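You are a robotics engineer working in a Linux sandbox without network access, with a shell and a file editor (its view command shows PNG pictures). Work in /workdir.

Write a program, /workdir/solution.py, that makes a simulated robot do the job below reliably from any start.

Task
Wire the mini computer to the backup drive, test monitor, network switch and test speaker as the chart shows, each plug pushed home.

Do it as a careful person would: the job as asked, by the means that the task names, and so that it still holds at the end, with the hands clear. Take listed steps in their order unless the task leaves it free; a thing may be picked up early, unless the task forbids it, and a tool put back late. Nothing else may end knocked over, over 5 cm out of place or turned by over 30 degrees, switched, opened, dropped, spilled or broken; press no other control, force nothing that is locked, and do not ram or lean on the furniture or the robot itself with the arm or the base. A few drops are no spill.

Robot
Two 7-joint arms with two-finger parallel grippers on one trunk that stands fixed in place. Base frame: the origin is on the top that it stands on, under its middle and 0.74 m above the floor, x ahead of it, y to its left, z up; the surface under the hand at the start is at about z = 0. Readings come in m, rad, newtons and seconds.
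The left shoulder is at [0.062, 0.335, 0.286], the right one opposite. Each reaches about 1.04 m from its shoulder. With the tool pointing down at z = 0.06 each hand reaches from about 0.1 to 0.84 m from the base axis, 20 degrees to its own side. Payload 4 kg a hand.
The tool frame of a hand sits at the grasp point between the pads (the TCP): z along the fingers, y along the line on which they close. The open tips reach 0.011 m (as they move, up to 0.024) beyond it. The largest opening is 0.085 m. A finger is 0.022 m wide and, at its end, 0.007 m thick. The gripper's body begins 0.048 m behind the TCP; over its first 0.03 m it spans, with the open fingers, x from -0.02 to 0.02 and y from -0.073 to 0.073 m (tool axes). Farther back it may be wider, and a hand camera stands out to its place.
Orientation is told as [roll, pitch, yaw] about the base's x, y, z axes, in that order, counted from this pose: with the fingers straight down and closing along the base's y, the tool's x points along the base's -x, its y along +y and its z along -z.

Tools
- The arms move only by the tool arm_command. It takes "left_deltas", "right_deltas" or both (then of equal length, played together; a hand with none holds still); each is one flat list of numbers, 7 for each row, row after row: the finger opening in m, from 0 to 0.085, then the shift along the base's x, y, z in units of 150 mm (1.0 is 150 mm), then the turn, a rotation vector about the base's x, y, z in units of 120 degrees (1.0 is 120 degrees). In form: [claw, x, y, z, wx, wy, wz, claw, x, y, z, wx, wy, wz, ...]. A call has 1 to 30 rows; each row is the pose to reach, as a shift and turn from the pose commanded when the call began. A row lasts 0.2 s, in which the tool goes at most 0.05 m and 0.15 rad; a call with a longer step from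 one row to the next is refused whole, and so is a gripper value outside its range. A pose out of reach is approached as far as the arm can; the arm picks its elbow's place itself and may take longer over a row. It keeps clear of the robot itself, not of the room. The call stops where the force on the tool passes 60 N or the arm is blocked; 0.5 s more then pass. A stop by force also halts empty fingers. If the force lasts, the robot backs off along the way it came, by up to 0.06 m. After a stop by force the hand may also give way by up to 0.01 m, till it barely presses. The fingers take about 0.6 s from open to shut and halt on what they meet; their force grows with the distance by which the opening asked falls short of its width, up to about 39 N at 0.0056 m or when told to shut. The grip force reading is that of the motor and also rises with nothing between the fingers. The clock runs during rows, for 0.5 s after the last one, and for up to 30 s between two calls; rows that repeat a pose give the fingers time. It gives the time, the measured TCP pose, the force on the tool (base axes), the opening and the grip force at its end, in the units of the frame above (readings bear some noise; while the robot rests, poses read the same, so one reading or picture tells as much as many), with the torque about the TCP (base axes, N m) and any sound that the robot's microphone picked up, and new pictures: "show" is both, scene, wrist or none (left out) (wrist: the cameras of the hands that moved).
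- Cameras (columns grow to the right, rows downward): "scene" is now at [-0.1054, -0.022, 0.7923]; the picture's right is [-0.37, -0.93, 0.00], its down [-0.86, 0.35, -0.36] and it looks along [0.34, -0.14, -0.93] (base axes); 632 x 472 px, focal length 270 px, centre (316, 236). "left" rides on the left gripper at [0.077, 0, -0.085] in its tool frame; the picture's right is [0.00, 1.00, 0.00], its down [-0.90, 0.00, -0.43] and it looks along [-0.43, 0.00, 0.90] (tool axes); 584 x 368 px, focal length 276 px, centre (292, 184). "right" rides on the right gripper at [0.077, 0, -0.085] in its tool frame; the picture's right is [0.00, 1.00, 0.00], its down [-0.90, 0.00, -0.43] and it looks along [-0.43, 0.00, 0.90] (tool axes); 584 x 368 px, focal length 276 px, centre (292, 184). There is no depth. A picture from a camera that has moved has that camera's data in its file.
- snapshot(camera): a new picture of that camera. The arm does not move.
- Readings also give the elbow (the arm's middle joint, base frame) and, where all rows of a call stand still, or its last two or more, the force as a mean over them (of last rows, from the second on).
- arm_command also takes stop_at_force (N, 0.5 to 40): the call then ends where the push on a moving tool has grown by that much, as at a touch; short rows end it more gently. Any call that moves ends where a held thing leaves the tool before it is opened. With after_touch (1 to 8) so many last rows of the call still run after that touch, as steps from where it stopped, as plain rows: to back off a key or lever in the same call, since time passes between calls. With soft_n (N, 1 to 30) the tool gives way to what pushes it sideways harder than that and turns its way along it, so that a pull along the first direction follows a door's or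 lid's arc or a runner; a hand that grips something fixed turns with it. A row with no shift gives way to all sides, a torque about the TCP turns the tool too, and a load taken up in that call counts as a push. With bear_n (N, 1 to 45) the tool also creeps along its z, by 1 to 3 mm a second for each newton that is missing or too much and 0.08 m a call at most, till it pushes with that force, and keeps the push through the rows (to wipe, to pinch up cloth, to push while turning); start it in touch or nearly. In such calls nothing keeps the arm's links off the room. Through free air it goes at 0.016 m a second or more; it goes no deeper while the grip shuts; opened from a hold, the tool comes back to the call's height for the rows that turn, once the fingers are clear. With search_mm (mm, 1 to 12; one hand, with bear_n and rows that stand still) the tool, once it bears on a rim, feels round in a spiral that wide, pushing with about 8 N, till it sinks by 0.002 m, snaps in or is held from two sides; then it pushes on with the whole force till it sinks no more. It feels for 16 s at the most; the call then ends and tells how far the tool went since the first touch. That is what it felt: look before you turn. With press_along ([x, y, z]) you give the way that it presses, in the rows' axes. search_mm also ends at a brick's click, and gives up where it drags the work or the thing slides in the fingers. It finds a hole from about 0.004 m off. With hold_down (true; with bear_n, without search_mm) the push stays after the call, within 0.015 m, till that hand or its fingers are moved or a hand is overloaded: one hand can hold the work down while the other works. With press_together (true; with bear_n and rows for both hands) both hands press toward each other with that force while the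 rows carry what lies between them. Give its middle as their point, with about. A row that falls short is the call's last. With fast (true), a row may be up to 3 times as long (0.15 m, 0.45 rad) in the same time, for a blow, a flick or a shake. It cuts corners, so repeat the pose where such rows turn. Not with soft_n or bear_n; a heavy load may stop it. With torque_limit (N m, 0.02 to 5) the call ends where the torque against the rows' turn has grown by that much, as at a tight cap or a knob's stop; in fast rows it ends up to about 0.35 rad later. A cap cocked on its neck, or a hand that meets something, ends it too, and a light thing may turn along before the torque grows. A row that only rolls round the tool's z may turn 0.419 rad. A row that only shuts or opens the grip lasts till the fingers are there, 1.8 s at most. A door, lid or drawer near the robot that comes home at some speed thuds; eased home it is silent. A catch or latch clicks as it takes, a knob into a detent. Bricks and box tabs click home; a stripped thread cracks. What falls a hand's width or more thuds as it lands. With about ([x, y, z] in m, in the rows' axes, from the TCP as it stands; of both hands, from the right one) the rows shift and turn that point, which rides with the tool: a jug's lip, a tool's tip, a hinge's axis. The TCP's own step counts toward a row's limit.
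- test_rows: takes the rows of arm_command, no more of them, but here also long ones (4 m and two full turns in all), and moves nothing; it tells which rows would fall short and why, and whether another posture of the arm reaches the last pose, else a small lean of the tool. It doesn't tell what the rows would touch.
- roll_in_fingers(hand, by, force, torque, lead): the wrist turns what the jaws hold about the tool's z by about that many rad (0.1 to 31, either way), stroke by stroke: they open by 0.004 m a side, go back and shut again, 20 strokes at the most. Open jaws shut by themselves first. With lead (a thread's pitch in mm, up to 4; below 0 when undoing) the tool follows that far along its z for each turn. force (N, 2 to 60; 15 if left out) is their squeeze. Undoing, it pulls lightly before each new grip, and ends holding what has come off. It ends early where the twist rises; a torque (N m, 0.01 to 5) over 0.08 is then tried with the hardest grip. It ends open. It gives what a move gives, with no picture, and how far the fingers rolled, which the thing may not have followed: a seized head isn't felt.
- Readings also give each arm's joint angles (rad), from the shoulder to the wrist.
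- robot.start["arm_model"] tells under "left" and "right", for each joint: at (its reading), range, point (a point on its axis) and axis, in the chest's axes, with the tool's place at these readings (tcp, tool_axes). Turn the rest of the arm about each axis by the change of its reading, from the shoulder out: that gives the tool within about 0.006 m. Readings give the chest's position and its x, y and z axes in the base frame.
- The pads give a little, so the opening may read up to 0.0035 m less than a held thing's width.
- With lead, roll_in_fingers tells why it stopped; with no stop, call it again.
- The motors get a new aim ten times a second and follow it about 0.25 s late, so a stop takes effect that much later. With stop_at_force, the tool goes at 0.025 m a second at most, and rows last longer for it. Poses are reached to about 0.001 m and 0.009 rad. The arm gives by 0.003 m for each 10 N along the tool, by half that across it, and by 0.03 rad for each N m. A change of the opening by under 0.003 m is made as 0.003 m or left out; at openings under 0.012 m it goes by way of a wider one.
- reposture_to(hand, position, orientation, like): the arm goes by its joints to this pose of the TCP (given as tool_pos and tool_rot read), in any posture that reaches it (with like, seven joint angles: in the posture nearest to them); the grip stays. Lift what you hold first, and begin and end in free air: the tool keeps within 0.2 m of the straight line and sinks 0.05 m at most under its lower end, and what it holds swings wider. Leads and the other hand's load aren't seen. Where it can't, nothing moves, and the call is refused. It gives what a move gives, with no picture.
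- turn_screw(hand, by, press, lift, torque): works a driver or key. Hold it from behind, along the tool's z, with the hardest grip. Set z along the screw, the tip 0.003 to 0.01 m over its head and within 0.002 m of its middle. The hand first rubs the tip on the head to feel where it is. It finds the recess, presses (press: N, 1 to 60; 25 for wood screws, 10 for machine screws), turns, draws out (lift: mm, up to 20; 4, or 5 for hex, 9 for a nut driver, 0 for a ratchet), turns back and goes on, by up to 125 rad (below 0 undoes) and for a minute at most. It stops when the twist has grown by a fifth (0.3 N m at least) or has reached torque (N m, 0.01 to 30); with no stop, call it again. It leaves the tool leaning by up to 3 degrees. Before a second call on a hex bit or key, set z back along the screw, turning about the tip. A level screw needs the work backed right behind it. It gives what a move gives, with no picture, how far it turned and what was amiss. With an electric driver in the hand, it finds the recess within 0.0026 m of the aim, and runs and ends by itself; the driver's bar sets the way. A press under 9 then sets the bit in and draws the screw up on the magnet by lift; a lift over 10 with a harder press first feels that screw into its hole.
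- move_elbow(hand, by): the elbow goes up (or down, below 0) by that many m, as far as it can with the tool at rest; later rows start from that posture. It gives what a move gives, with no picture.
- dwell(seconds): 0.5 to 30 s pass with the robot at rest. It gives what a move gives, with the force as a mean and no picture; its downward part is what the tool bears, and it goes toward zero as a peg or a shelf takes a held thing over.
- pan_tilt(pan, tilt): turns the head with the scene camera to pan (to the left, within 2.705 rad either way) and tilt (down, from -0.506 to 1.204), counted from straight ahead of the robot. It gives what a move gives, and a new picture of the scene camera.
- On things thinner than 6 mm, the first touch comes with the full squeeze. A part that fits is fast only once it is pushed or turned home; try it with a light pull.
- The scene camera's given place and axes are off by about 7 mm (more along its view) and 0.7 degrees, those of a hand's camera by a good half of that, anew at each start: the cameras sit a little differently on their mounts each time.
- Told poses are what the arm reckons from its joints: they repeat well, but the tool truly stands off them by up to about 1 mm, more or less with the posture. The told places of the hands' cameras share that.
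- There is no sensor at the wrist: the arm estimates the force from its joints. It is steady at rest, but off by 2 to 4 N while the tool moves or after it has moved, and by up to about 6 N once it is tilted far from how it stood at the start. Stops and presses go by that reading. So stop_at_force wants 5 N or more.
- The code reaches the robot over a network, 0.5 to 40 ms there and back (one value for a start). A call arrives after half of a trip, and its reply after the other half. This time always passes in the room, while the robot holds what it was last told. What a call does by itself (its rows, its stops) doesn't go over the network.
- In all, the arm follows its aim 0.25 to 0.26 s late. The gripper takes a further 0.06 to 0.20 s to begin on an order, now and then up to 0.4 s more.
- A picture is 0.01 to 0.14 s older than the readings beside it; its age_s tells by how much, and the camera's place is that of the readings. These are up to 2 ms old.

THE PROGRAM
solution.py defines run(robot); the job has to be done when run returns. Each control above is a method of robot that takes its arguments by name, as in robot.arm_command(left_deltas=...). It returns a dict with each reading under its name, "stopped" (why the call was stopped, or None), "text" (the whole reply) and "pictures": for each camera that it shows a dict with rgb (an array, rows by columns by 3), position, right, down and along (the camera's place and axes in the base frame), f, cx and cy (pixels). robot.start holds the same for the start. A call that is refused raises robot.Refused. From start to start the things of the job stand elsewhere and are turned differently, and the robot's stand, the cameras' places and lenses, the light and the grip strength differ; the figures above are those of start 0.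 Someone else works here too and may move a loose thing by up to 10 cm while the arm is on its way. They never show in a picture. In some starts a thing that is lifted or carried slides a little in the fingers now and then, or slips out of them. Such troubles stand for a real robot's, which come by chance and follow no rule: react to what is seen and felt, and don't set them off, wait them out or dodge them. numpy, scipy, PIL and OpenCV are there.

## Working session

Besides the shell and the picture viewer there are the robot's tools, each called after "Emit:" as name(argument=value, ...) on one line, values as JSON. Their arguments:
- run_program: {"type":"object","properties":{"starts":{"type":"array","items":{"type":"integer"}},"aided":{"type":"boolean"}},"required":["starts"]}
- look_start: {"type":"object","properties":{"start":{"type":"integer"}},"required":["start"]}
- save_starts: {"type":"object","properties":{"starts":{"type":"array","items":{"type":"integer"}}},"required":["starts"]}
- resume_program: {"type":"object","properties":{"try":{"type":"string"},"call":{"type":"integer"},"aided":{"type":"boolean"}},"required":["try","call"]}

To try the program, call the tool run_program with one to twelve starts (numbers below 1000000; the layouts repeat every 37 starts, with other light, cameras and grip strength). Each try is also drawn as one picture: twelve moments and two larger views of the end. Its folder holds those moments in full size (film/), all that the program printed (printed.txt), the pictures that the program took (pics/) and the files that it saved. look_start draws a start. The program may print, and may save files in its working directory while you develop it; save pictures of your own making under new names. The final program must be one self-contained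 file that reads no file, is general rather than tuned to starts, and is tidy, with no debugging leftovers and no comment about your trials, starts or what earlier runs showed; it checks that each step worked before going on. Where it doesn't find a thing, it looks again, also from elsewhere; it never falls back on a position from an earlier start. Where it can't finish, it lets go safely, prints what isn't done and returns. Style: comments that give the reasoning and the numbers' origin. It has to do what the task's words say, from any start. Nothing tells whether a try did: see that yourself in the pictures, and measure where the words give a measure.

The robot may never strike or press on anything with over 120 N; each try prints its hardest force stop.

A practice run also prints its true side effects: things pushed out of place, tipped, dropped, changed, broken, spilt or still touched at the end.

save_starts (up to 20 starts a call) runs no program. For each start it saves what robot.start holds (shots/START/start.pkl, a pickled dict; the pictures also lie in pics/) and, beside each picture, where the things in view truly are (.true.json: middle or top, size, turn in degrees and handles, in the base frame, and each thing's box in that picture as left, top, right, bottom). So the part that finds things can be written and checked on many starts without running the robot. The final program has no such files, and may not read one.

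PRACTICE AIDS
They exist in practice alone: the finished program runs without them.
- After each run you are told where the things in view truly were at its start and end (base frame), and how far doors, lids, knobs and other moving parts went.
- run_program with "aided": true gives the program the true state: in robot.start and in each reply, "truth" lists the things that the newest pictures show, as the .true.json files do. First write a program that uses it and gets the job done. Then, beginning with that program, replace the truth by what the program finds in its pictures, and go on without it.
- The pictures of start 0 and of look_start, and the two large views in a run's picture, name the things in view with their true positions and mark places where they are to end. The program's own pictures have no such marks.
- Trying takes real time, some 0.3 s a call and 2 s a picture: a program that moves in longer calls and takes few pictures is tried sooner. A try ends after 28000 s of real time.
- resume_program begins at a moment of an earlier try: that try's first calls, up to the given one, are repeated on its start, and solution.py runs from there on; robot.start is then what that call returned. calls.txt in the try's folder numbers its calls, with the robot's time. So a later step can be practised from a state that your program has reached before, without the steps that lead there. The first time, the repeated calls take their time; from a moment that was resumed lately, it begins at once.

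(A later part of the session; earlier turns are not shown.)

```bash
cd /workdir && ls && wc -l src/*.py
```

```text
aims.pkl
ba1.py
ba2.py
ba3.py
base.py
build.py
dev.py
dims.py
exp_a.py
exp_b.py
exp_c.py
exp_common.py
exp_stop.py
exp_survey.py
faces.py
fing.py
fing2.py
fing3.py
fingers.pkl
harness.py
helds.pkl
kin.py
lg.sh
m.py
m0.pkl
mk.sh
noise.py
off.py
out.txt
pics
probes.py
runs
shots
sm.sh
solution.py
src
src_012
src_016
start0
t1.py
t10.py
t11.py
t12.py
t13.py
t14.py
t15.py
t16.py
t17.py
t18.py
t19.py
t2.py
t20.py
t21.py
t22.py
t3.py
t4.py
t5.py
t6.py
t7.py
t8.py
t9.py
util.py
v
   89 src/10_geometry.py
  151 src/20_arm.py
   42 src/30_facts.py
  117 src/40_camera.py
  148 src/45_print.py
  136 src/50_plugs.py
  126 src/60_bench.py
   74 src/70_grip.py
  147 src/80_find.py
  190 src/82_plan.py
  265 src/84_work.py
 1485 total
```

```bash
cd /workdir && cat src/10_geometry.py src/20_arm.py src/30_facts.py
```

```text
import collections
import contextlib
import copy
import functools
import itertools
import operator

import cv2
import numpy as np
from scipy import ndimage, optimize, spatial
from scipy.spatial.transform import Rotation

inv = np.linalg.inv
first = operator.itemgetter(0)


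class Setback(Exception):
    """A step did not work; the caller looks again and tries anew."""


# ---------------------------------------------------------------- geometry
# Lengths are in m, angles in degrees, poses are 4 x 4 matrices. A plug's frame
# sits in the middle of its body's front, x along the tip and z up. A socket's
# frame is that of a plug pushed home in it. A device's frame lies on the table
# under the middle of its front, x into the device.

def pose(x=0.0, y=0.0, z=0.0, yaw=0.0, lean=0.0, roll=0.0):
    """Positive lean lifts the x axis, so that a hanging hand points ahead."""
    result = np.eye(4)
    result[:3, :3] = Rotation.from_euler("ZXY", [yaw, roll, -lean], degrees=True).as_matrix()
    result[:3, 3] = x, y, z
    return result


DOWN = np.diag([-1.0, 1.0, -1.0, 1.0])  # the tool's axes with the fingers straight down


def place(frame, points):
    return np.asarray(points) @ frame[:3, :3].T + frame[:3, 3]


def heading(frame):
    return np.degrees(np.arctan2(frame[1, 0], frame[0, 0]))


def pitch(frame):
    return np.degrees(np.arcsin(frame[2, 0]))


def distance(a, b):
    return np.linalg.norm(a[:3, 3] - b[:3, 3])


def turn_between(a, b):
    return Rotation.from_matrix(b[:3, :3] @ a[:3, :3].T).as_rotvec()


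def at_height(frame, z):
    result = frame.copy()
    result[2, 3] = z
    return result


def through(stops, step, turn_step=0.13):
    """Poses on straight lines through the stops, at most step (m) and turn_step (rad) apart."""
    way = stops[:1]
    for a, b in zip(stops, stops[1:]):
        turn = turn_between(a, b)
        count = int(max(distance(a, b) / step, np.linalg.norm(turn) / turn_step)) + 1
        shares = np.arange(1, count + 1)[:, None] / count
        poses = np.tile(np.eye(4), (count, 1, 1))
        poses[:, :3, :3] = Rotation.from_rotvec(shares * turn).as_matrix() @ a[:3, :3]
        poses[:, :3, 3] = a[:3, 3] + shares * (b[:3, 3] - a[:3, 3])
        way += list(poses)
    return way


def box(xs, ys, zs):
    return np.array(list(itertools.product(xs, ys, zs)))


def minimize(cost, steps, tolerance):
    """The values near zero at which cost is least, and that cost; steps are the first ones tried."""
    simplex = np.r_[np.zeros((1, len(steps))), np.diag(steps)]
    fit = optimize.minimize(cost, simplex[0], method="Nelder-Mead",
                            options={"initial_simplex": simplex, "xatol": tolerance, "fatol": 1e-3})
    return fit.x, fit.fun


# -------------------------------------------------------------------- arms
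# Link lengths, shoulder and joint ranges as robot.start["arm_model"] gives them.
UPPER_ARM, FOREARM, WRIST_TO_TCP = 0.421, 0.3143, 0.3095
SHOULDER = np.array([0.06, 0.33, 0.286])
JOINT_RANGE = np.array([3.05, 2.2, 3.05, np.inf, 3.05, 2.04, 3.05])
WRIST_REACH = 0.248, 0.725     # from the shoulder: elbow folded, elbow straight
SWIVELS = np.radians(np.arange(-70, 71, 5))
MIRROR = {"left": 1, "right": -1}
OPEN = 0.085
FINGERTIP = 0.024              # how far the nearly shut fingers reach beyond the TCP


def spare_reach(side, tools):
    """How far the wrist is inside the shell that it can reach, for a tool pose or an array of them."""
    reach = np.linalg.norm(tools[..., :3, 3] - WRIST_TO_TCP * tools[..., :3, 2] - SHOULDER * [1, MIRROR[side], 1], axis=-1)
    return np.minimum(reach - WRIST_REACH[0], WRIST_REACH[1] - reach)


def arm_points(side, tool):
    """The shoulder, the elbow at each swivel round the line from there to the wrist, and the wrist."""
    shoulder = SHOULDER * [1, MIRROR[side], 1]
    wrist = tool[:3, 3] - WRIST_TO_TCP * tool[:3, 2]
    reach = np.linalg.norm(wrist - shoulder)
    axis = (wrist - shoulder) / reach
    sideways = np.array([-axis[1], axis[0], 0]) / np.hypot(*axis[:2])
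    outward = np.outer(np.cos(SWIVELS), np.cross(axis, sideways)) + np.outer(np.sin(SWIVELS), sideways)
    along = min((UPPER_ARM ** 2 - FOREARM ** 2 + reach ** 2) / (2 * reach), UPPER_ARM)
    return shoulder, shoulder + along * axis + np.sqrt(UPPER_ARM ** 2 - along ** 2) * outward, wrist


def postures(side, tool):
    """Joint angles that reach a tool pose, and a cost for each set of them.

    There are four sets for each swivel: shoulder and wrist each bent this way or that.
    """
    mirror = MIRROR[side]
    shoulder, elbow, wrist = arm_points(side, tool)
    upper, fore = (elbow - shoulder) / UPPER_ARM, (wrist - elbow) / FOREARM
    hinge = np.cross(upper, fore)
    hinge /= np.linalg.norm(hinge, axis=1)[:, None]

    def link(direction):
        return Rotation.from_matrix(np.stack([np.cross(hinge, direction), hinge, direction], axis=2))

    def both_ways(angles):
        return angles, angles * [1, -1, 1] - np.pi * np.sign(angles) * [1, 0, 1]

    flange = Rotation.from_matrix(tool[:3, :3] * [-1, -1, 1])
    shoulders = both_ways(link(upper).as_euler("ZYZ"))
    wrists = both_ways((link(fore).inv() * flange).as_euler("ZYZ"))
    bend = np.arccos((upper * fore).sum(1))
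    joints = np.vstack([np.c_[s, bend, w] for s in shoulders for w in wrists])
    joints *= [-mirror, 1, mirror, 1, mirror, 1, mirror]
    margin = (JOINT_RANGE - np.abs(joints)).min(1)
    # Best is an upright elbow, an untwisted arm, and room to every limit.
    cost = np.tile(4 * SWIVELS ** 2, 4) + 0.05 * (joints[:, 2] ** 2 + joints[:, 4] ** 2)
    cost += 20 * np.clip(0.45 - margin, 0, None) ** 2 + 2 * np.exp(-spare_reach(side, tool) / 0.012)
    # A wall may stand close by on the left: the elbow keeps to its shoulder's line or the hand's.
    by_wall = np.tile(elbow[:, 1] > max(SHOULDER[1] + 0.03, tool[1, 3] + 0.05), 4)
    allowed = (margin > 0.1) & ~by_wall
    return joints[allowed], cost[allowed]


def route(hand, stops):
    """The cost of going straight from stop to stop, and the posture to begin in.

    The last joint cannot turn through the back of its range, so the first
    posture decides whether the rest of the way can be gone.
    """
    way = through(stops, 0.05, 0.25)
    if spare_reach(hand.side, np.array(way)).min() < 0:
        return np.inf, hand.joints
    later, total = postures(hand.side, way[-1])
    for tool in way[-2::-1]:
        joints, cost = postures(hand.side, tool)
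        jump = np.abs(joints[:, None] - later[None]).max(2)
        cost += (total + np.where(jump < 0.8, 2 * jump ** 2, np.inf)).min(1, initial=np.inf)
        later, total = joints[cost < np.inf], cost[cost < np.inf]
    total = total / len(way) + 0.03 * np.abs(later - hand.joints).max(1)
    # Bending the wrist the other way would swing the hand too wide.
    return min(((cost, joints) for cost, joints in zip(total, later) if joints[5] > 0),
               key=first, default=(np.inf, hand.joints))


def hull(opening):
    """Points on the outside of a hand, in its tool frame."""
    half = opening / 2
    sections = [  # from z, to z, least x, most x, half width
        (FINGERTIP, -0.01, -0.011, 0.011, half + 0.009),
        (-0.01, -0.02, -0.0135, 0.0135, half + 0.02),
        (-0.02, -0.078, -0.02, 0.02, 0.06 + half / 3),
        (-0.081, -0.3, -0.056, 0.056, 0.056),       # the base and the wrist, as felt against an edge
        (-0.07, -0.11, 0.05, 0.1, 0.045)]           # the camera
    return np.array([point for z0, z1, x0, x1, y in sections for point in itertools.product(
        (x0, x1), np.linspace(-y, y, 5), np.linspace(z0, z1, int((z0 - z1) / 0.012) + 2))])


class Hand:
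    """One arm, with its readings and the pose that it was last told."""

    def __init__(self, robot, side):
        self.robot, self.side = robot, side
        self.mount = None    # the camera in the tool frame, once it has been measured
        self._read(robot.start)
        self.told, self.told_opening = self.at, OPEN

    def _read(self, reply):
        self.reply = reply
        self.at = np.eye(4)
        self.at[:3, :3] = Rotation.from_euler("xyz", reply[self.side + "_tool_rot"]).as_matrix() @ DOWN[:3, :3]
        self.at[:3, 3] = reply[self.side + "_tool_pos"]
        self.force = np.array(reply[self.side + "_ft_force"])
        self.opening = reply[self.side + "_opening"]
        self.joints = np.array(reply[self.side + "_joint angles"])

    def _rows(self, way):
        return {self.side + "_deltas": [float(value) for tool in way for value in (
            self.told_opening, *(tool[:3, 3] - self.told[:3, 3]) / 0.15,
            *turn_between(self.told, tool) / np.radians(120))]}

    def move(self, *stops, opening=None, step=0.04, rest=0, look=False, **guard):
        """Goes straight through the stops and rests for some rows; tells whether it arrived."""
        if opening is not None:
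            self.told_opening = min(opening, OPEN)
        stops = [self.told, *stops]
        way = through(stops, step)[1:] + stops[-1:] * rest
        for done in range(0, len(way), 30):
            part = way[done:done + 30]
            show = {"show": "wrist"} if look and done + 30 >= len(way) else {}
            self._read(self.robot.arm_command(**self._rows(part), **show, **guard))
            if self.reply["stopped"] or "out of reach" in self.reply["text"]:
                self.told = self.at    # the robot, too, goes on from where it got
                return False
            self.told = part[-1]
        return True

    def go(self, *stops, **options):
        if not self.move(*stops, **options):
            raise Setback(f"the {self.side} arm was stopped on its way")

    def reposture(self, tool, joints):
        """Goes to a pose in free air, in the posture nearest to these joint angles."""
        angles = Rotation.from_matrix((tool @ DOWN)[:3, :3]).as_euler("xyz")
        try:
            self._read(self.robot.reposture_to(hand=self.side, position=tool[:3, 3].tolist(),
                                               orientation=angles.tolist(), like=joints.tolist()))
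            self.told = self.at if self.reply["stopped"] else tool
        except self.robot.Refused:
            self.go(tool)       # in the present posture, then


# ------------------------------------------------------ the things of the job
# Sizes as measured in close pictures of the hand cameras.
# A lead is stiff and keeps the shape of a U, whose bottom lies a depth behind the bodies' fronts.
Lead = collections.namedtuple("Lead", "width height tip tip_width tip_height depth")
LEADS = {"white": Lead(0.017, 0.011, 0.009, 0.012, 0.0045, 0.1),
         "red": Lead(0.021, 0.012, 0.009, 0.014, 0.0045, 0.14),
         "yellow": Lead(0.014, 0.013, 0.013, 0.0117, 0.008, 0.1),
         "green": Lead(0.011, 0.011, 0.014, 0.0035, 0.0035, 0.14)}
BODY = 0.030            # length of every plug's body
CABLE = 0.004           # thickness of every cable
SOCKET_HEIGHT, LABEL_HEIGHT, NAME_HEIGHT = 0.036, 0.052, 0.011

# A socket: its lead, its place to the left of the front's middle, its label's type size.
Socket = collections.namedtuple("Socket", "lead left type_size")
# A device: the name on its front with its type size, +1 for light print and -1 for dark,
# its sockets by label, and its solid parts as (front, back, width, top).
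Device = collections.namedtuple("Device", "name type_size ink sockets boxes")
DEVICES = {
    "computer": Device("MINI COMPUTER", 0.0107, -1, {
        "USB 1": Socket("white", 0.094, 0.0091), "USB 2": Socket("white", 0.062, 0.0091),
        "VIDEO": Socket("red", 0.022, 0.0086), "OUT": Socket("green", -0.018, 0.0108),
        "MIC": Socket("green", -0.050, 0.0108), "LAN": Socket("yellow", -0.088, 0.0108)},
        [(0, 0.12, 0.232, 0.064)]),
    "drive": Device("BACKUP DRIVE", 0.0077, 1, {"USB": Socket("white", 0, 0.0108)},
                    [(0, 0.12, 0.072, 0.11)]),
    "monitor": Device("TEST MONITOR", 0.0108, 1, {"VIDEO": Socket("red", 0, 0.0086)},
                      [(0, 0.12, 0.164, 0.062), (0.07, 0.12, 0.2, 0.202)]),
    "switch": Device("NETWORK SWITCH", 0.0093, 1, {
        str(n + 1): Socket("yellow", 0.048 - 0.032 * n, 0.0108) for n in range(4)},
        [(0, 0.12, 0.132, 0.062)]),
    "speaker": Device("TEST SPEAKER", 0.0102, 1, {"IN": Socket("green", 0, 0.0108)},
                      [(0, 0.12, 0.092, 0.15)])}


class End(collections.namedtuple("End", "device label")):
    """A socket that is to take one end of a lead."""

    @property
    def colour(self):
        return DEVICES[self.device].sockets[self.label].lead
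```

```bash
cd /workdir && cat src/40_camera.py src/50_plugs.py src/60_bench.py
```

```text
# ----------------------------------------------------------------- pictures
CAMERA_PLACE = np.array([0.077, 0.0, -0.085])   # in the tool frame
CAMERA_AXIS = np.array([-0.43, 0.0, 0.903])


def blur(image, sigma):
    return cv2.GaussianBlur(image, (0, 0), sigma)


def nudge(values):
    """The small motion given by three shifts and a rotation vector."""
    result = np.eye(4)
    result[:3, :3] = Rotation.from_rotvec(values[3:]).as_matrix()
    result[:3, 3] = values[:3]
    return result


class View:
    """The picture that a hand has just taken, and where its camera was."""

    def __init__(self, hand):
        picture = hand.reply["pictures"][hand.side]
        self.tool = hand.at
        if hand.mount is None:
            self.camera = np.eye(4)
            self.camera[:3] = np.c_[picture["right"], picture["down"], picture["along"], picture["position"]]
        else:
            self.camera = self.tool @ hand.mount
        # A pixel's middle lies half a pixel beyond its index.
        self.lens = np.array([[picture["f"], 0, picture["cx"] - 0.5],
                              [0, picture["f"], picture["cy"] - 0.5], [0, 0, 1]])
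        self.rgb = np.asarray(picture["rgb"], np.float32)
        self.grey = self.rgb.mean(2)
        self.free = np.ones_like(self.grey)     # 0 where the hand hides the scene
        half = hand.opening / 2
        tip = FINGERTIP - 0.013 * (hand.opening / OPEN) ** 2.7    # the fingers shorten as they open
        pad = [(0.011, half, tip), (0.011, half + 0.008, tip), (0.011, half, tip - 0.04),
               (0.011, half + 0.013, tip - 0.02), (0.011, half + 0.013, tip - 0.04)]
        inner_link = [(0.0195, half + y, tip - 0.041) for y in (0.002, 0.013)] + [
            (0.0195, y, -0.078) for y in (0.006, 0.022)]
        outer_link = [(0.0135, half + 0.002, tip - 0.036), (0.007, half + 0.036, tip - 0.047),
                      (0.007, 0.067 + half / 6, -0.075), (0.007, 0.02, -0.078)]
        for part, side in itertools.product((pad, inner_link, outer_link), (1, -1)):
            self.hide(place(self.tool, np.r_[part, np.multiply(part, [-1, 1, 1])] * [1, side, 1]))

    def hide(self, corners):
        """Marks what lies behind the convex solid with these corners, with a pixel to spare."""
        outline = cv2.convexHull(np.round(self.pixels(corners)).astype(np.int32))
        cv2.fillConvexPoly(self.free, outline, 0)
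        cv2.polylines(self.free, [outline], True, 0, 2)

    def pixels(self, points):
        seen = place(inv(self.camera), points) @ self.lens.T
        return seen[..., :2] / np.maximum(seen[..., 2:], 0.005)

    def flatten(self, image, frame, corner, right, down, shape):
        """A plane seen square on: its first pixel and its pixel steps are given in a frame."""
        plane = (inv(self.camera) @ frame)[:3] @ np.c_[[*right, 0], [*down, 0], [*corner, 1]]
        return cv2.warpPerspective(image, self.lens @ plane, (shape[1], shape[0]),
                                   flags=cv2.INTER_LINEAR | cv2.WARP_INVERSE_MAP)


def sample(image, pixels):
    flat = pixels.astype(np.float32).reshape(-1, pixels.shape[-2], 2)
    return cv2.remap(image, flat, None, cv2.INTER_LINEAR).reshape(pixels.shape[:-1] + image.shape[2:])


def pad_edges():
    """Points on edges of the wide open pads, the edges' directions, and the way to the background."""
    edges = [((-0.0104, 0.0426, -0.022), (-0.0104, 0.0426, 0.005), (-1, -1, 0), 16),
             ((-0.005, 0.0426, 0.011), (0.005, 0.0426, 0.011), (0, -1, 0), 12),
             ((0.0097, 0.0438, 0.0097), (0.0097, 0.049, 0.0097), (0, 0, 1), 6)]
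    rows = [np.array([point, np.subtract(b, a), out]) * [1, side, 1]
            for side in (1, -1) for a, b, out, count in edges for point in np.linspace(a, b, count)]
    return np.transpose(rows, (1, 0, 2))


def fit_mount(views):
    """The camera's pose in the tool frame, from the black pads against the table, or None.

    The told place is off by up to 9 mm, more than a socket forgives. Fitted to the
    pads, the camera is right just where the plugs are held. In the mean of
    several views the pads stay sharp and what lies behind them fades.
    """
    points, along, out = pad_edges()
    told, lens = inv(views[0].tool) @ views[0].camera, views[0].lens
    shade = np.mean([view.grey for view in views], axis=0)

    def pixels(error, spots=points):
        seen = place(inv(told @ nudge(error)), spots) @ lens.T
        return seen[:, :2] / seen[:, 2:]

    error = np.zeros(6)
    normal = (pixels(error, points + 0.01 * along) - pixels(error))[:, ::-1] * [1, -1]
    normal *= np.sign(((pixels(error, points + 0.001 * out) - pixels(error)) * normal).sum(1))[:, None]
    normal /= np.linalg.norm(normal, axis=1)[:, None]

    def rise(image, at, span):
        return sample(image, at + span * normal) - sample(image, at - span * normal)

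    # First a search over the whole range of the mount, then a fit to the edges themselves.
    shifts = np.array(list(itertools.product(np.arange(-0.014, 0.0141, 0.001), repeat=3)))
    seen = (place(inv(told), points) - shifts[:, None]) @ lens.T
    error[:3] = shifts[rise(np.log(shade + 10), seen[..., :2] / seen[..., 2:], 2.0).sum(1).argmax()]
    for reach in (4, 3, 3):
        steps = np.arange(-reach, reach, 0.1)[:, None]
        slope = rise(shade, pixels(error) + steps[..., None] * normal, 0.7)
        weight = np.clip(slope - 0.6 * slope.max(0), 0, None) + 1e-9
        edge = pixels(error) + normal * ((weight * steps).sum(0) / weight.sum(0))[:, None]
        # Edges scatter by 0.2 pixel; the mount's turn is known to about 0.005 rad.
        fit = optimize.least_squares(
            lambda e: np.r_[((pixels(e) - edge) * normal).sum(1) / 0.2, e[3:] / 0.005],
            error, x_scale=0.001, loss="cauchy")
        error = fit.x
    return told @ nudge(error) if np.mean(np.abs(fit.fun) < 2) > 0.85 else None


# ---------------------------------------------------------------- the plugs
def body_corners(colour):
    lead = LEADS[colour]
    return box((-BODY, 0), (-lead.width / 2, lead.width / 2), (-lead.height / 2, lead.height / 2))


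def colour_maps(view):
    """For each lead, how much each pixel has its colour, from 0 to 1."""
    soft = blur(view.rgb, 0.6)
    # Nearly all that is in sight is grey, which tells the camera's colour cast.
    cast = np.median((soft / (soft.mean(2, keepdims=True) + 1))[view.grey > np.median(view.grey)], axis=0)
    red, green, blue = np.moveaxis(soft / cast, 2, 0)
    brightest = np.maximum.reduce([red, green, blue]) + 8
    # White shows only against the table next to it, which lies in the same shadow.
    table = cv2.medianBlur(np.where(view.free > 0, view.grey, np.median(view.grey)).astype(np.uint8), 91)
    strengths = {"red": ((red - green - np.abs(green - blue)) / brightest, 0.4),
                 "yellow": ((np.minimum(red, green) - blue) / brightest, 0.35),
                 "green": ((green - np.maximum(red, blue)) / brightest, 0.3),
                 "white": (np.minimum.reduce([red, green, blue]) / (table + 5.0) - 1, 0.25)}
    # Scaled to the strongest pixel near by, but to no less than a weak plug, an edge lies at 0.5.
    return {colour: (view.free * np.clip(strength / np.maximum(
        0.9 * cv2.dilate(strength, np.ones((9, 9))), weak), 0, 1)).astype(np.float32)
        for colour, (strength, weak) in strengths.items()}


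def root_corners():
    """The cone, 8 mm thick at the body and 5 mm at its end, in which the cable leaves a plug."""
    turns = np.linspace(0, 2 * np.pi, 8, endpoint=False)
    return np.array([(x, radius * np.cos(turn), radius * np.sin(turn))
                     for x, radius in ((-BODY, 0.004), (-BODY - 0.012, 0.0025)) for turn in turns])


def beyond_outline(corners, pixels):
    """How far pixels lie outside the convex outline round these corners; below 0 inside it."""
    outline = cv2.convexHull(corners.astype(np.float32))[:, 0]
    sides = np.roll(outline, -1, axis=0) - outline
    normals = sides[:, ::-1] * [1, -1] / np.linalg.norm(sides, axis=1)[:, None]
    return (pixels @ normals.T - (outline * normals).sum(1)).max(-1)


def plug_match(view, share, colour, frame):
    """How well a patch of colour fills a plug's outline there and stops at it: 1 at best."""
    corners = body_corners(colour)
    if colour == "white":      # only its top is lighter than the table
        corners = corners[corners[:, 2] > 0]
    body, root = view.pixels(place(frame, corners)), view.pixels(place(frame, root_corners()))
    low, high = np.r_[body, root].min(0).astype(int) - 6, np.r_[body, root].max(0).astype(int) + 7
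    grid = np.dstack(np.meshgrid(np.arange(low[0], high[0]), np.arange(low[1], high[1])))
    outside = np.minimum(beyond_outline(body, grid), beyond_outline(root, grid))
    inner = np.clip(0.5 - outside / 1.5, 0, 1)
    around = np.clip(5 - outside, 0, 1) - inner
    # Where the rim is out of sight, the patch may well go on.
    seen = sample(share, grid)
    spilt = seen + 1 - sample(view.free, grid)
    return (seen * inner).sum() / inner.sum() - (spilt * around).sum() / around.sum()


def fit_lying(view, share, colour, frame):
    """Refines the pose of a plug that lies on the table; gives the pose and the match."""
    def moved(values):
        return frame @ pose(values[0] / 1000 - BODY / 2, values[1] / 1000, yaw=values[2]) @ pose(BODY / 2)

    values, cost = minimize(lambda v: -plug_match(view, share, colour, moved(v)), [1.5, 1.5, 5], 0.1)
    return moved(values), -cost


@functools.lru_cache(None)
def body_from_above(colour, yaw):
    """Weights on a 1 mm grid: for a plug's body, against what is round it."""
    rows, columns = np.mgrid[-24:25, -24:25] * 0.001
    along, across, _ = np.moveaxis(place(pose(yaw=-yaw), np.dstack([columns, rows, 0 * rows])), 2, 0)
    outside = np.maximum(np.abs(along) - BODY / 2, np.abs(across) - LEADS[colour].width / 2)
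    body, around = outside < 0, (outside > 0.001) & (outside < 0.006)
    return (body / body.sum() - around / around.sum()).astype(np.float32)


def table_map(view, image, middle, z, reach):
    """A square of the level plane at height z on a 1 mm grid; columns go along x, rows along y."""
    return view.flatten(image, middle, (-reach / 1000, -reach / 1000, z - middle[2, 3]),
                        (0.001, 0, 0), (0, 0.001, 0), (2 * reach + 1, 2 * reach + 1))


def cable_behind(view, share, frame):
    """How much of the first 25 mm behind a plug has its colour: that tells its rear from its tip."""
    spots = box(-BODY - np.linspace(0.004, 0.025, 8), np.linspace(-0.005, 0.005, 11), [0]).reshape(8, 11, 3)
    return sample(share, view.pixels(place(frame, spots))).max(1).mean()


def find_plugs(view, share, colour, around, reach):
    """The plugs of a colour that lie within reach (mm) of a place, as (pose, match), best first."""
    z = LEADS[colour].height / 2
    middle = pose(*around[:2, 3], z)
    flat = table_map(view, share, middle, 2 * z if colour == "white" else z, reach + 36)
    thick = blur(flat, 4)[36:-36, 36:-36]      # bodies stay strong in it, cables fade
    found = []
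    while thick.max() > 0.55 and len(found) < 12:
        row, column = np.unravel_index(thick.argmax(), thick.shape)
        cv2.circle(thick, (int(column), int(row)), 16, 0, -1)
        patch = flat[row:row + 73, column:column + 73]
        yaws = range(-90, 90, 10)
        scores = np.array([cv2.matchTemplate(patch, body_from_above(colour, yaw), cv2.TM_CCORR) for yaw in yaws])
        turn, dy, dx = np.unravel_index(scores.argmax(), scores.shape)
        guess = middle @ pose((column + dx - 12 - reach) / 1000, (row + dy - 12 - reach) / 1000,
                              yaw=yaws[turn]) @ pose(BODY / 2)
        ends = [fit_lying(view, share, colour, end) for end in (guess, guess @ pose(-BODY, yaw=180))]
        found.append(max(ends, key=lambda fit: fit[1] + 0.2 * cable_behind(view, share, fit[0])))
    plugs = []
    for frame, match in sorted(found, key=lambda item: -item[1]):
        centre = frame @ pose(-BODY / 2)
        if all(distance(centre, other @ pose(-BODY / 2)) > 0.012 for other, _ in plugs):
            plugs.append((frame, match))
    return plugs


def held_shift(view, colour, held):
    """How far a plug between the fingers lies ahead of its supposed pose in the tool frame.

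    Three edges show: the body's upper front and lower rear edges as changes of
    colour, the latter only beside the cable, and the upper rear edge as a glint.
    """
    lead = LEADS[colour]
    slope = np.gradient(np.log(blur(view.rgb, 0.7) + 10), axis=0)
    change, glint = np.linalg.norm(slope, axis=2), -np.gradient(slope.mean(2), axis=0)
    shifts = np.arange(-0.02, 0.014, 0.00025)

    def along_edge(image, x, side, across):
        points = box(shifts + x, np.multiply(across, lead.width), [side * lead.height / 2])
        pixels = view.pixels(place(view.tool @ held, points)).reshape(len(shifts), -1, 2)
        return blur(np.clip(sample(image, pixels).mean(1), 0, None), 4).ravel()

    middle = np.linspace(-0.3, 0.3, 7)
    match = np.cbrt(along_edge(change, -0.0007, 1, middle) * along_edge(glint, -BODY, 1, middle)
                    * along_edge(change, -BODY, -1, [-0.42, -0.38, -0.34, 0.34, 0.38, 0.42]))
    if match.max() < 0.03:      # a plug gives 0.045 or more
        raise Setback("the plug does not show between the fingers")
    return shifts[match.argmax()]
# ----------------------------------------------------- moving about the bench
SAFE_HEIGHT = 0.27   # the monitor is 0.2 high, and a change of posture may sink by 0.05
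TOUCH = 14           # N: low moves stop at this, well above the 6 N by which the reading may err
PARKED = {"left": pose(0.42, 0.28, 0.38, yaw=35) @ DOWN, "right": pose(0.12, -0.85, 0.42, yaw=-45) @ DOWN}


@functools.lru_cache(None)
def robot_around(side):
    """Points along the middle of what a working hand must keep off: the bases, the head's post, the parked arm."""
    other = "right" if side == "left" else "left"
    shoulder, elbows, wrist = arm_points(other, PARKED[other])
    lines = [((x, y, 0), (x, y, top)) for x, y, top in ((0.06, 0.33, 0.29), (0.06, -0.33, 0.29), (-0.02, 0, 0.8))]
    lines += itertools.pairwise([shoulder, elbows[len(elbows) // 2], wrist, PARKED[other][:3, 3]])
    return spatial.KDTree(np.concatenate([np.linspace(a, b, 30) for a, b in lines]))


def way_down(hand, tool):
    """From safe height, nearer to the arm's own side where it reaches well, down to a pose."""
    top = at_height(tool, max(SAFE_HEIGHT, tool[2, 3]))
    top[:2, 3] += 0.3 * ([0.32, 0.15 * MIRROR[hand.side]] - top[:2, 3])
    return [top, at_height(tool, max(0.16, tool[2, 3])), tool]


def cheapest(options, cost):
    """The (cost, option) with the least sum of its own penalty and cost(option); infinite if none will do."""
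    best = np.inf, None
    for penalty, option in sorted(options, key=first):
        if penalty >= best[0]:
            break
        total = penalty + cost(option)
        if total < best[0]:
            best = total, option
    return best


class Bench:
    """The two hands, of which one works while the other stands aside, and the devices found."""

    def __init__(self, robot):
        self.robot = robot
        self.hands = [Hand(robot, side) for side in MIRROR]
        self.devices = {}       # their poses by name
        self.seated = set()     # the ends whose plugs are in their sockets
        self.home = set()       # those of them that are pushed home
        self.parked = set()

    def socket(self, end):
        return self.devices[end.device] @ pose(0, DEVICES[end.device].sockets[end.label].left, SOCKET_HEIGHT)

    def solids(self):
        """What stands in a hand's way, as a frame on the table with front, back, width and top."""
        for name, frame in self.devices.items():
            for solid in DEVICES[name].boxes:
                yield frame, *solid
        for end in self.home:
            yield at_height(self.socket(end), 0), -BODY - 0.012, 0, LEADS[end.colour].width, SOCKET_HEIGHT + 0.007

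    def in_solid(self, points, margin):
        for frame, front, back, width, top in self.solids():
            x, y, z = place(inv(frame), points).T
            if np.any((x > front - margin) & (x < back) & (np.abs(y) < width / 2 + margin) & (z < top + margin)):
                return True
        return False

    def collides(self, hand, stops, opening):
        outside = hull(opening)
        points = np.concatenate([place(tool, outside) for tool in through(stops, 0.03, 0.2)])
        # The robot's parts are about 0.05 m in radius.
        return self.in_solid(points, 0.001) or robot_around(hand.side).query(points, distance_upper_bound=0.065)[0].min() < 1

    def cost(self, hand, stops, opening, in_touch=()):
        """How awkward it is to come down to the first stop and go on through the others."""
        stops = way_down(hand, stops[0]) + stops[1:]
        cost = route(hand, stops + list(in_touch))[0]
        if cost == np.inf or self.collides(hand, stops, opening):
            return np.inf
        return cost + 0.2 * (hand in self.parked)

    def rise(self, hand):
        if hand.told[2, 3] < SAFE_HEIGHT - 0.02:
            hand.move(*way_down(hand, hand.told)[1::-1])

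    def park(self, hand):
        if hand not in self.parked:
            self.rise(hand)
            hand.reposture(PARKED[hand.side], route(hand, [PARKED[hand.side]])[1])
            self.parked.add(hand)

    def bring(self, hand, stops, opening):
        """Brings an empty hand to the first stop, in a posture that suits the others too, and looks."""
        for other in self.hands:
            if other is not hand:
                self.park(other)
        self.parked.discard(hand)
        self.rise(hand)
        down = way_down(hand, stops[0])
        hand.reposture(down[0], route(hand, down + stops[1:])[1])
        hand.go(down[1], opening=opening)
        hand.go(down[2], rest=2, look=True, stop_at_force=TOUCH)
        return View(hand)

    def look_at(self, target, lean, depth):
        """A view with the target in its middle, that far from an open hand's camera."""
        middle = pose(*CAMERA_PLACE + depth * CAMERA_AXIS)
        options = [((less / 12) ** 2 + (roll / 20) ** 2,
                    (hand, [target @ pose(lean=lean - less, roll=roll) @ DOWN @ inv(middle)], OPEN))
                   for hand in self.hands for less in (0, 10, 20, 30) for roll in (0, -15, 15, -30, 30)]
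        _, best = cheapest(options, lambda option: self.cost(*option))
        if best is None:
            raise Setback("no hand can look there")
        return self.bring(*best)

    def calibrate(self, hand):
        """Measures the camera's mount, with the hand leant back so that only the table is behind its pads."""
        views = []
        for x, y in itertools.product((0.24, 0.21, 0.27), (0.06, 0.10, 0.14)):
            tool = pose(x, y * MIRROR[hand.side], 0.09, lean=-25) @ DOWN
            if views:
                hand.go(tool, rest=2, look=True)
            views.append(View(hand) if views else self.bring(hand, [tool], OPEN))
            hand.mount = fit_mount(views) if len(views) > 1 else None
            if hand.mount is not None:
                return
        raise Setback(f"the {hand.side} camera does not show the pads clearly")
```

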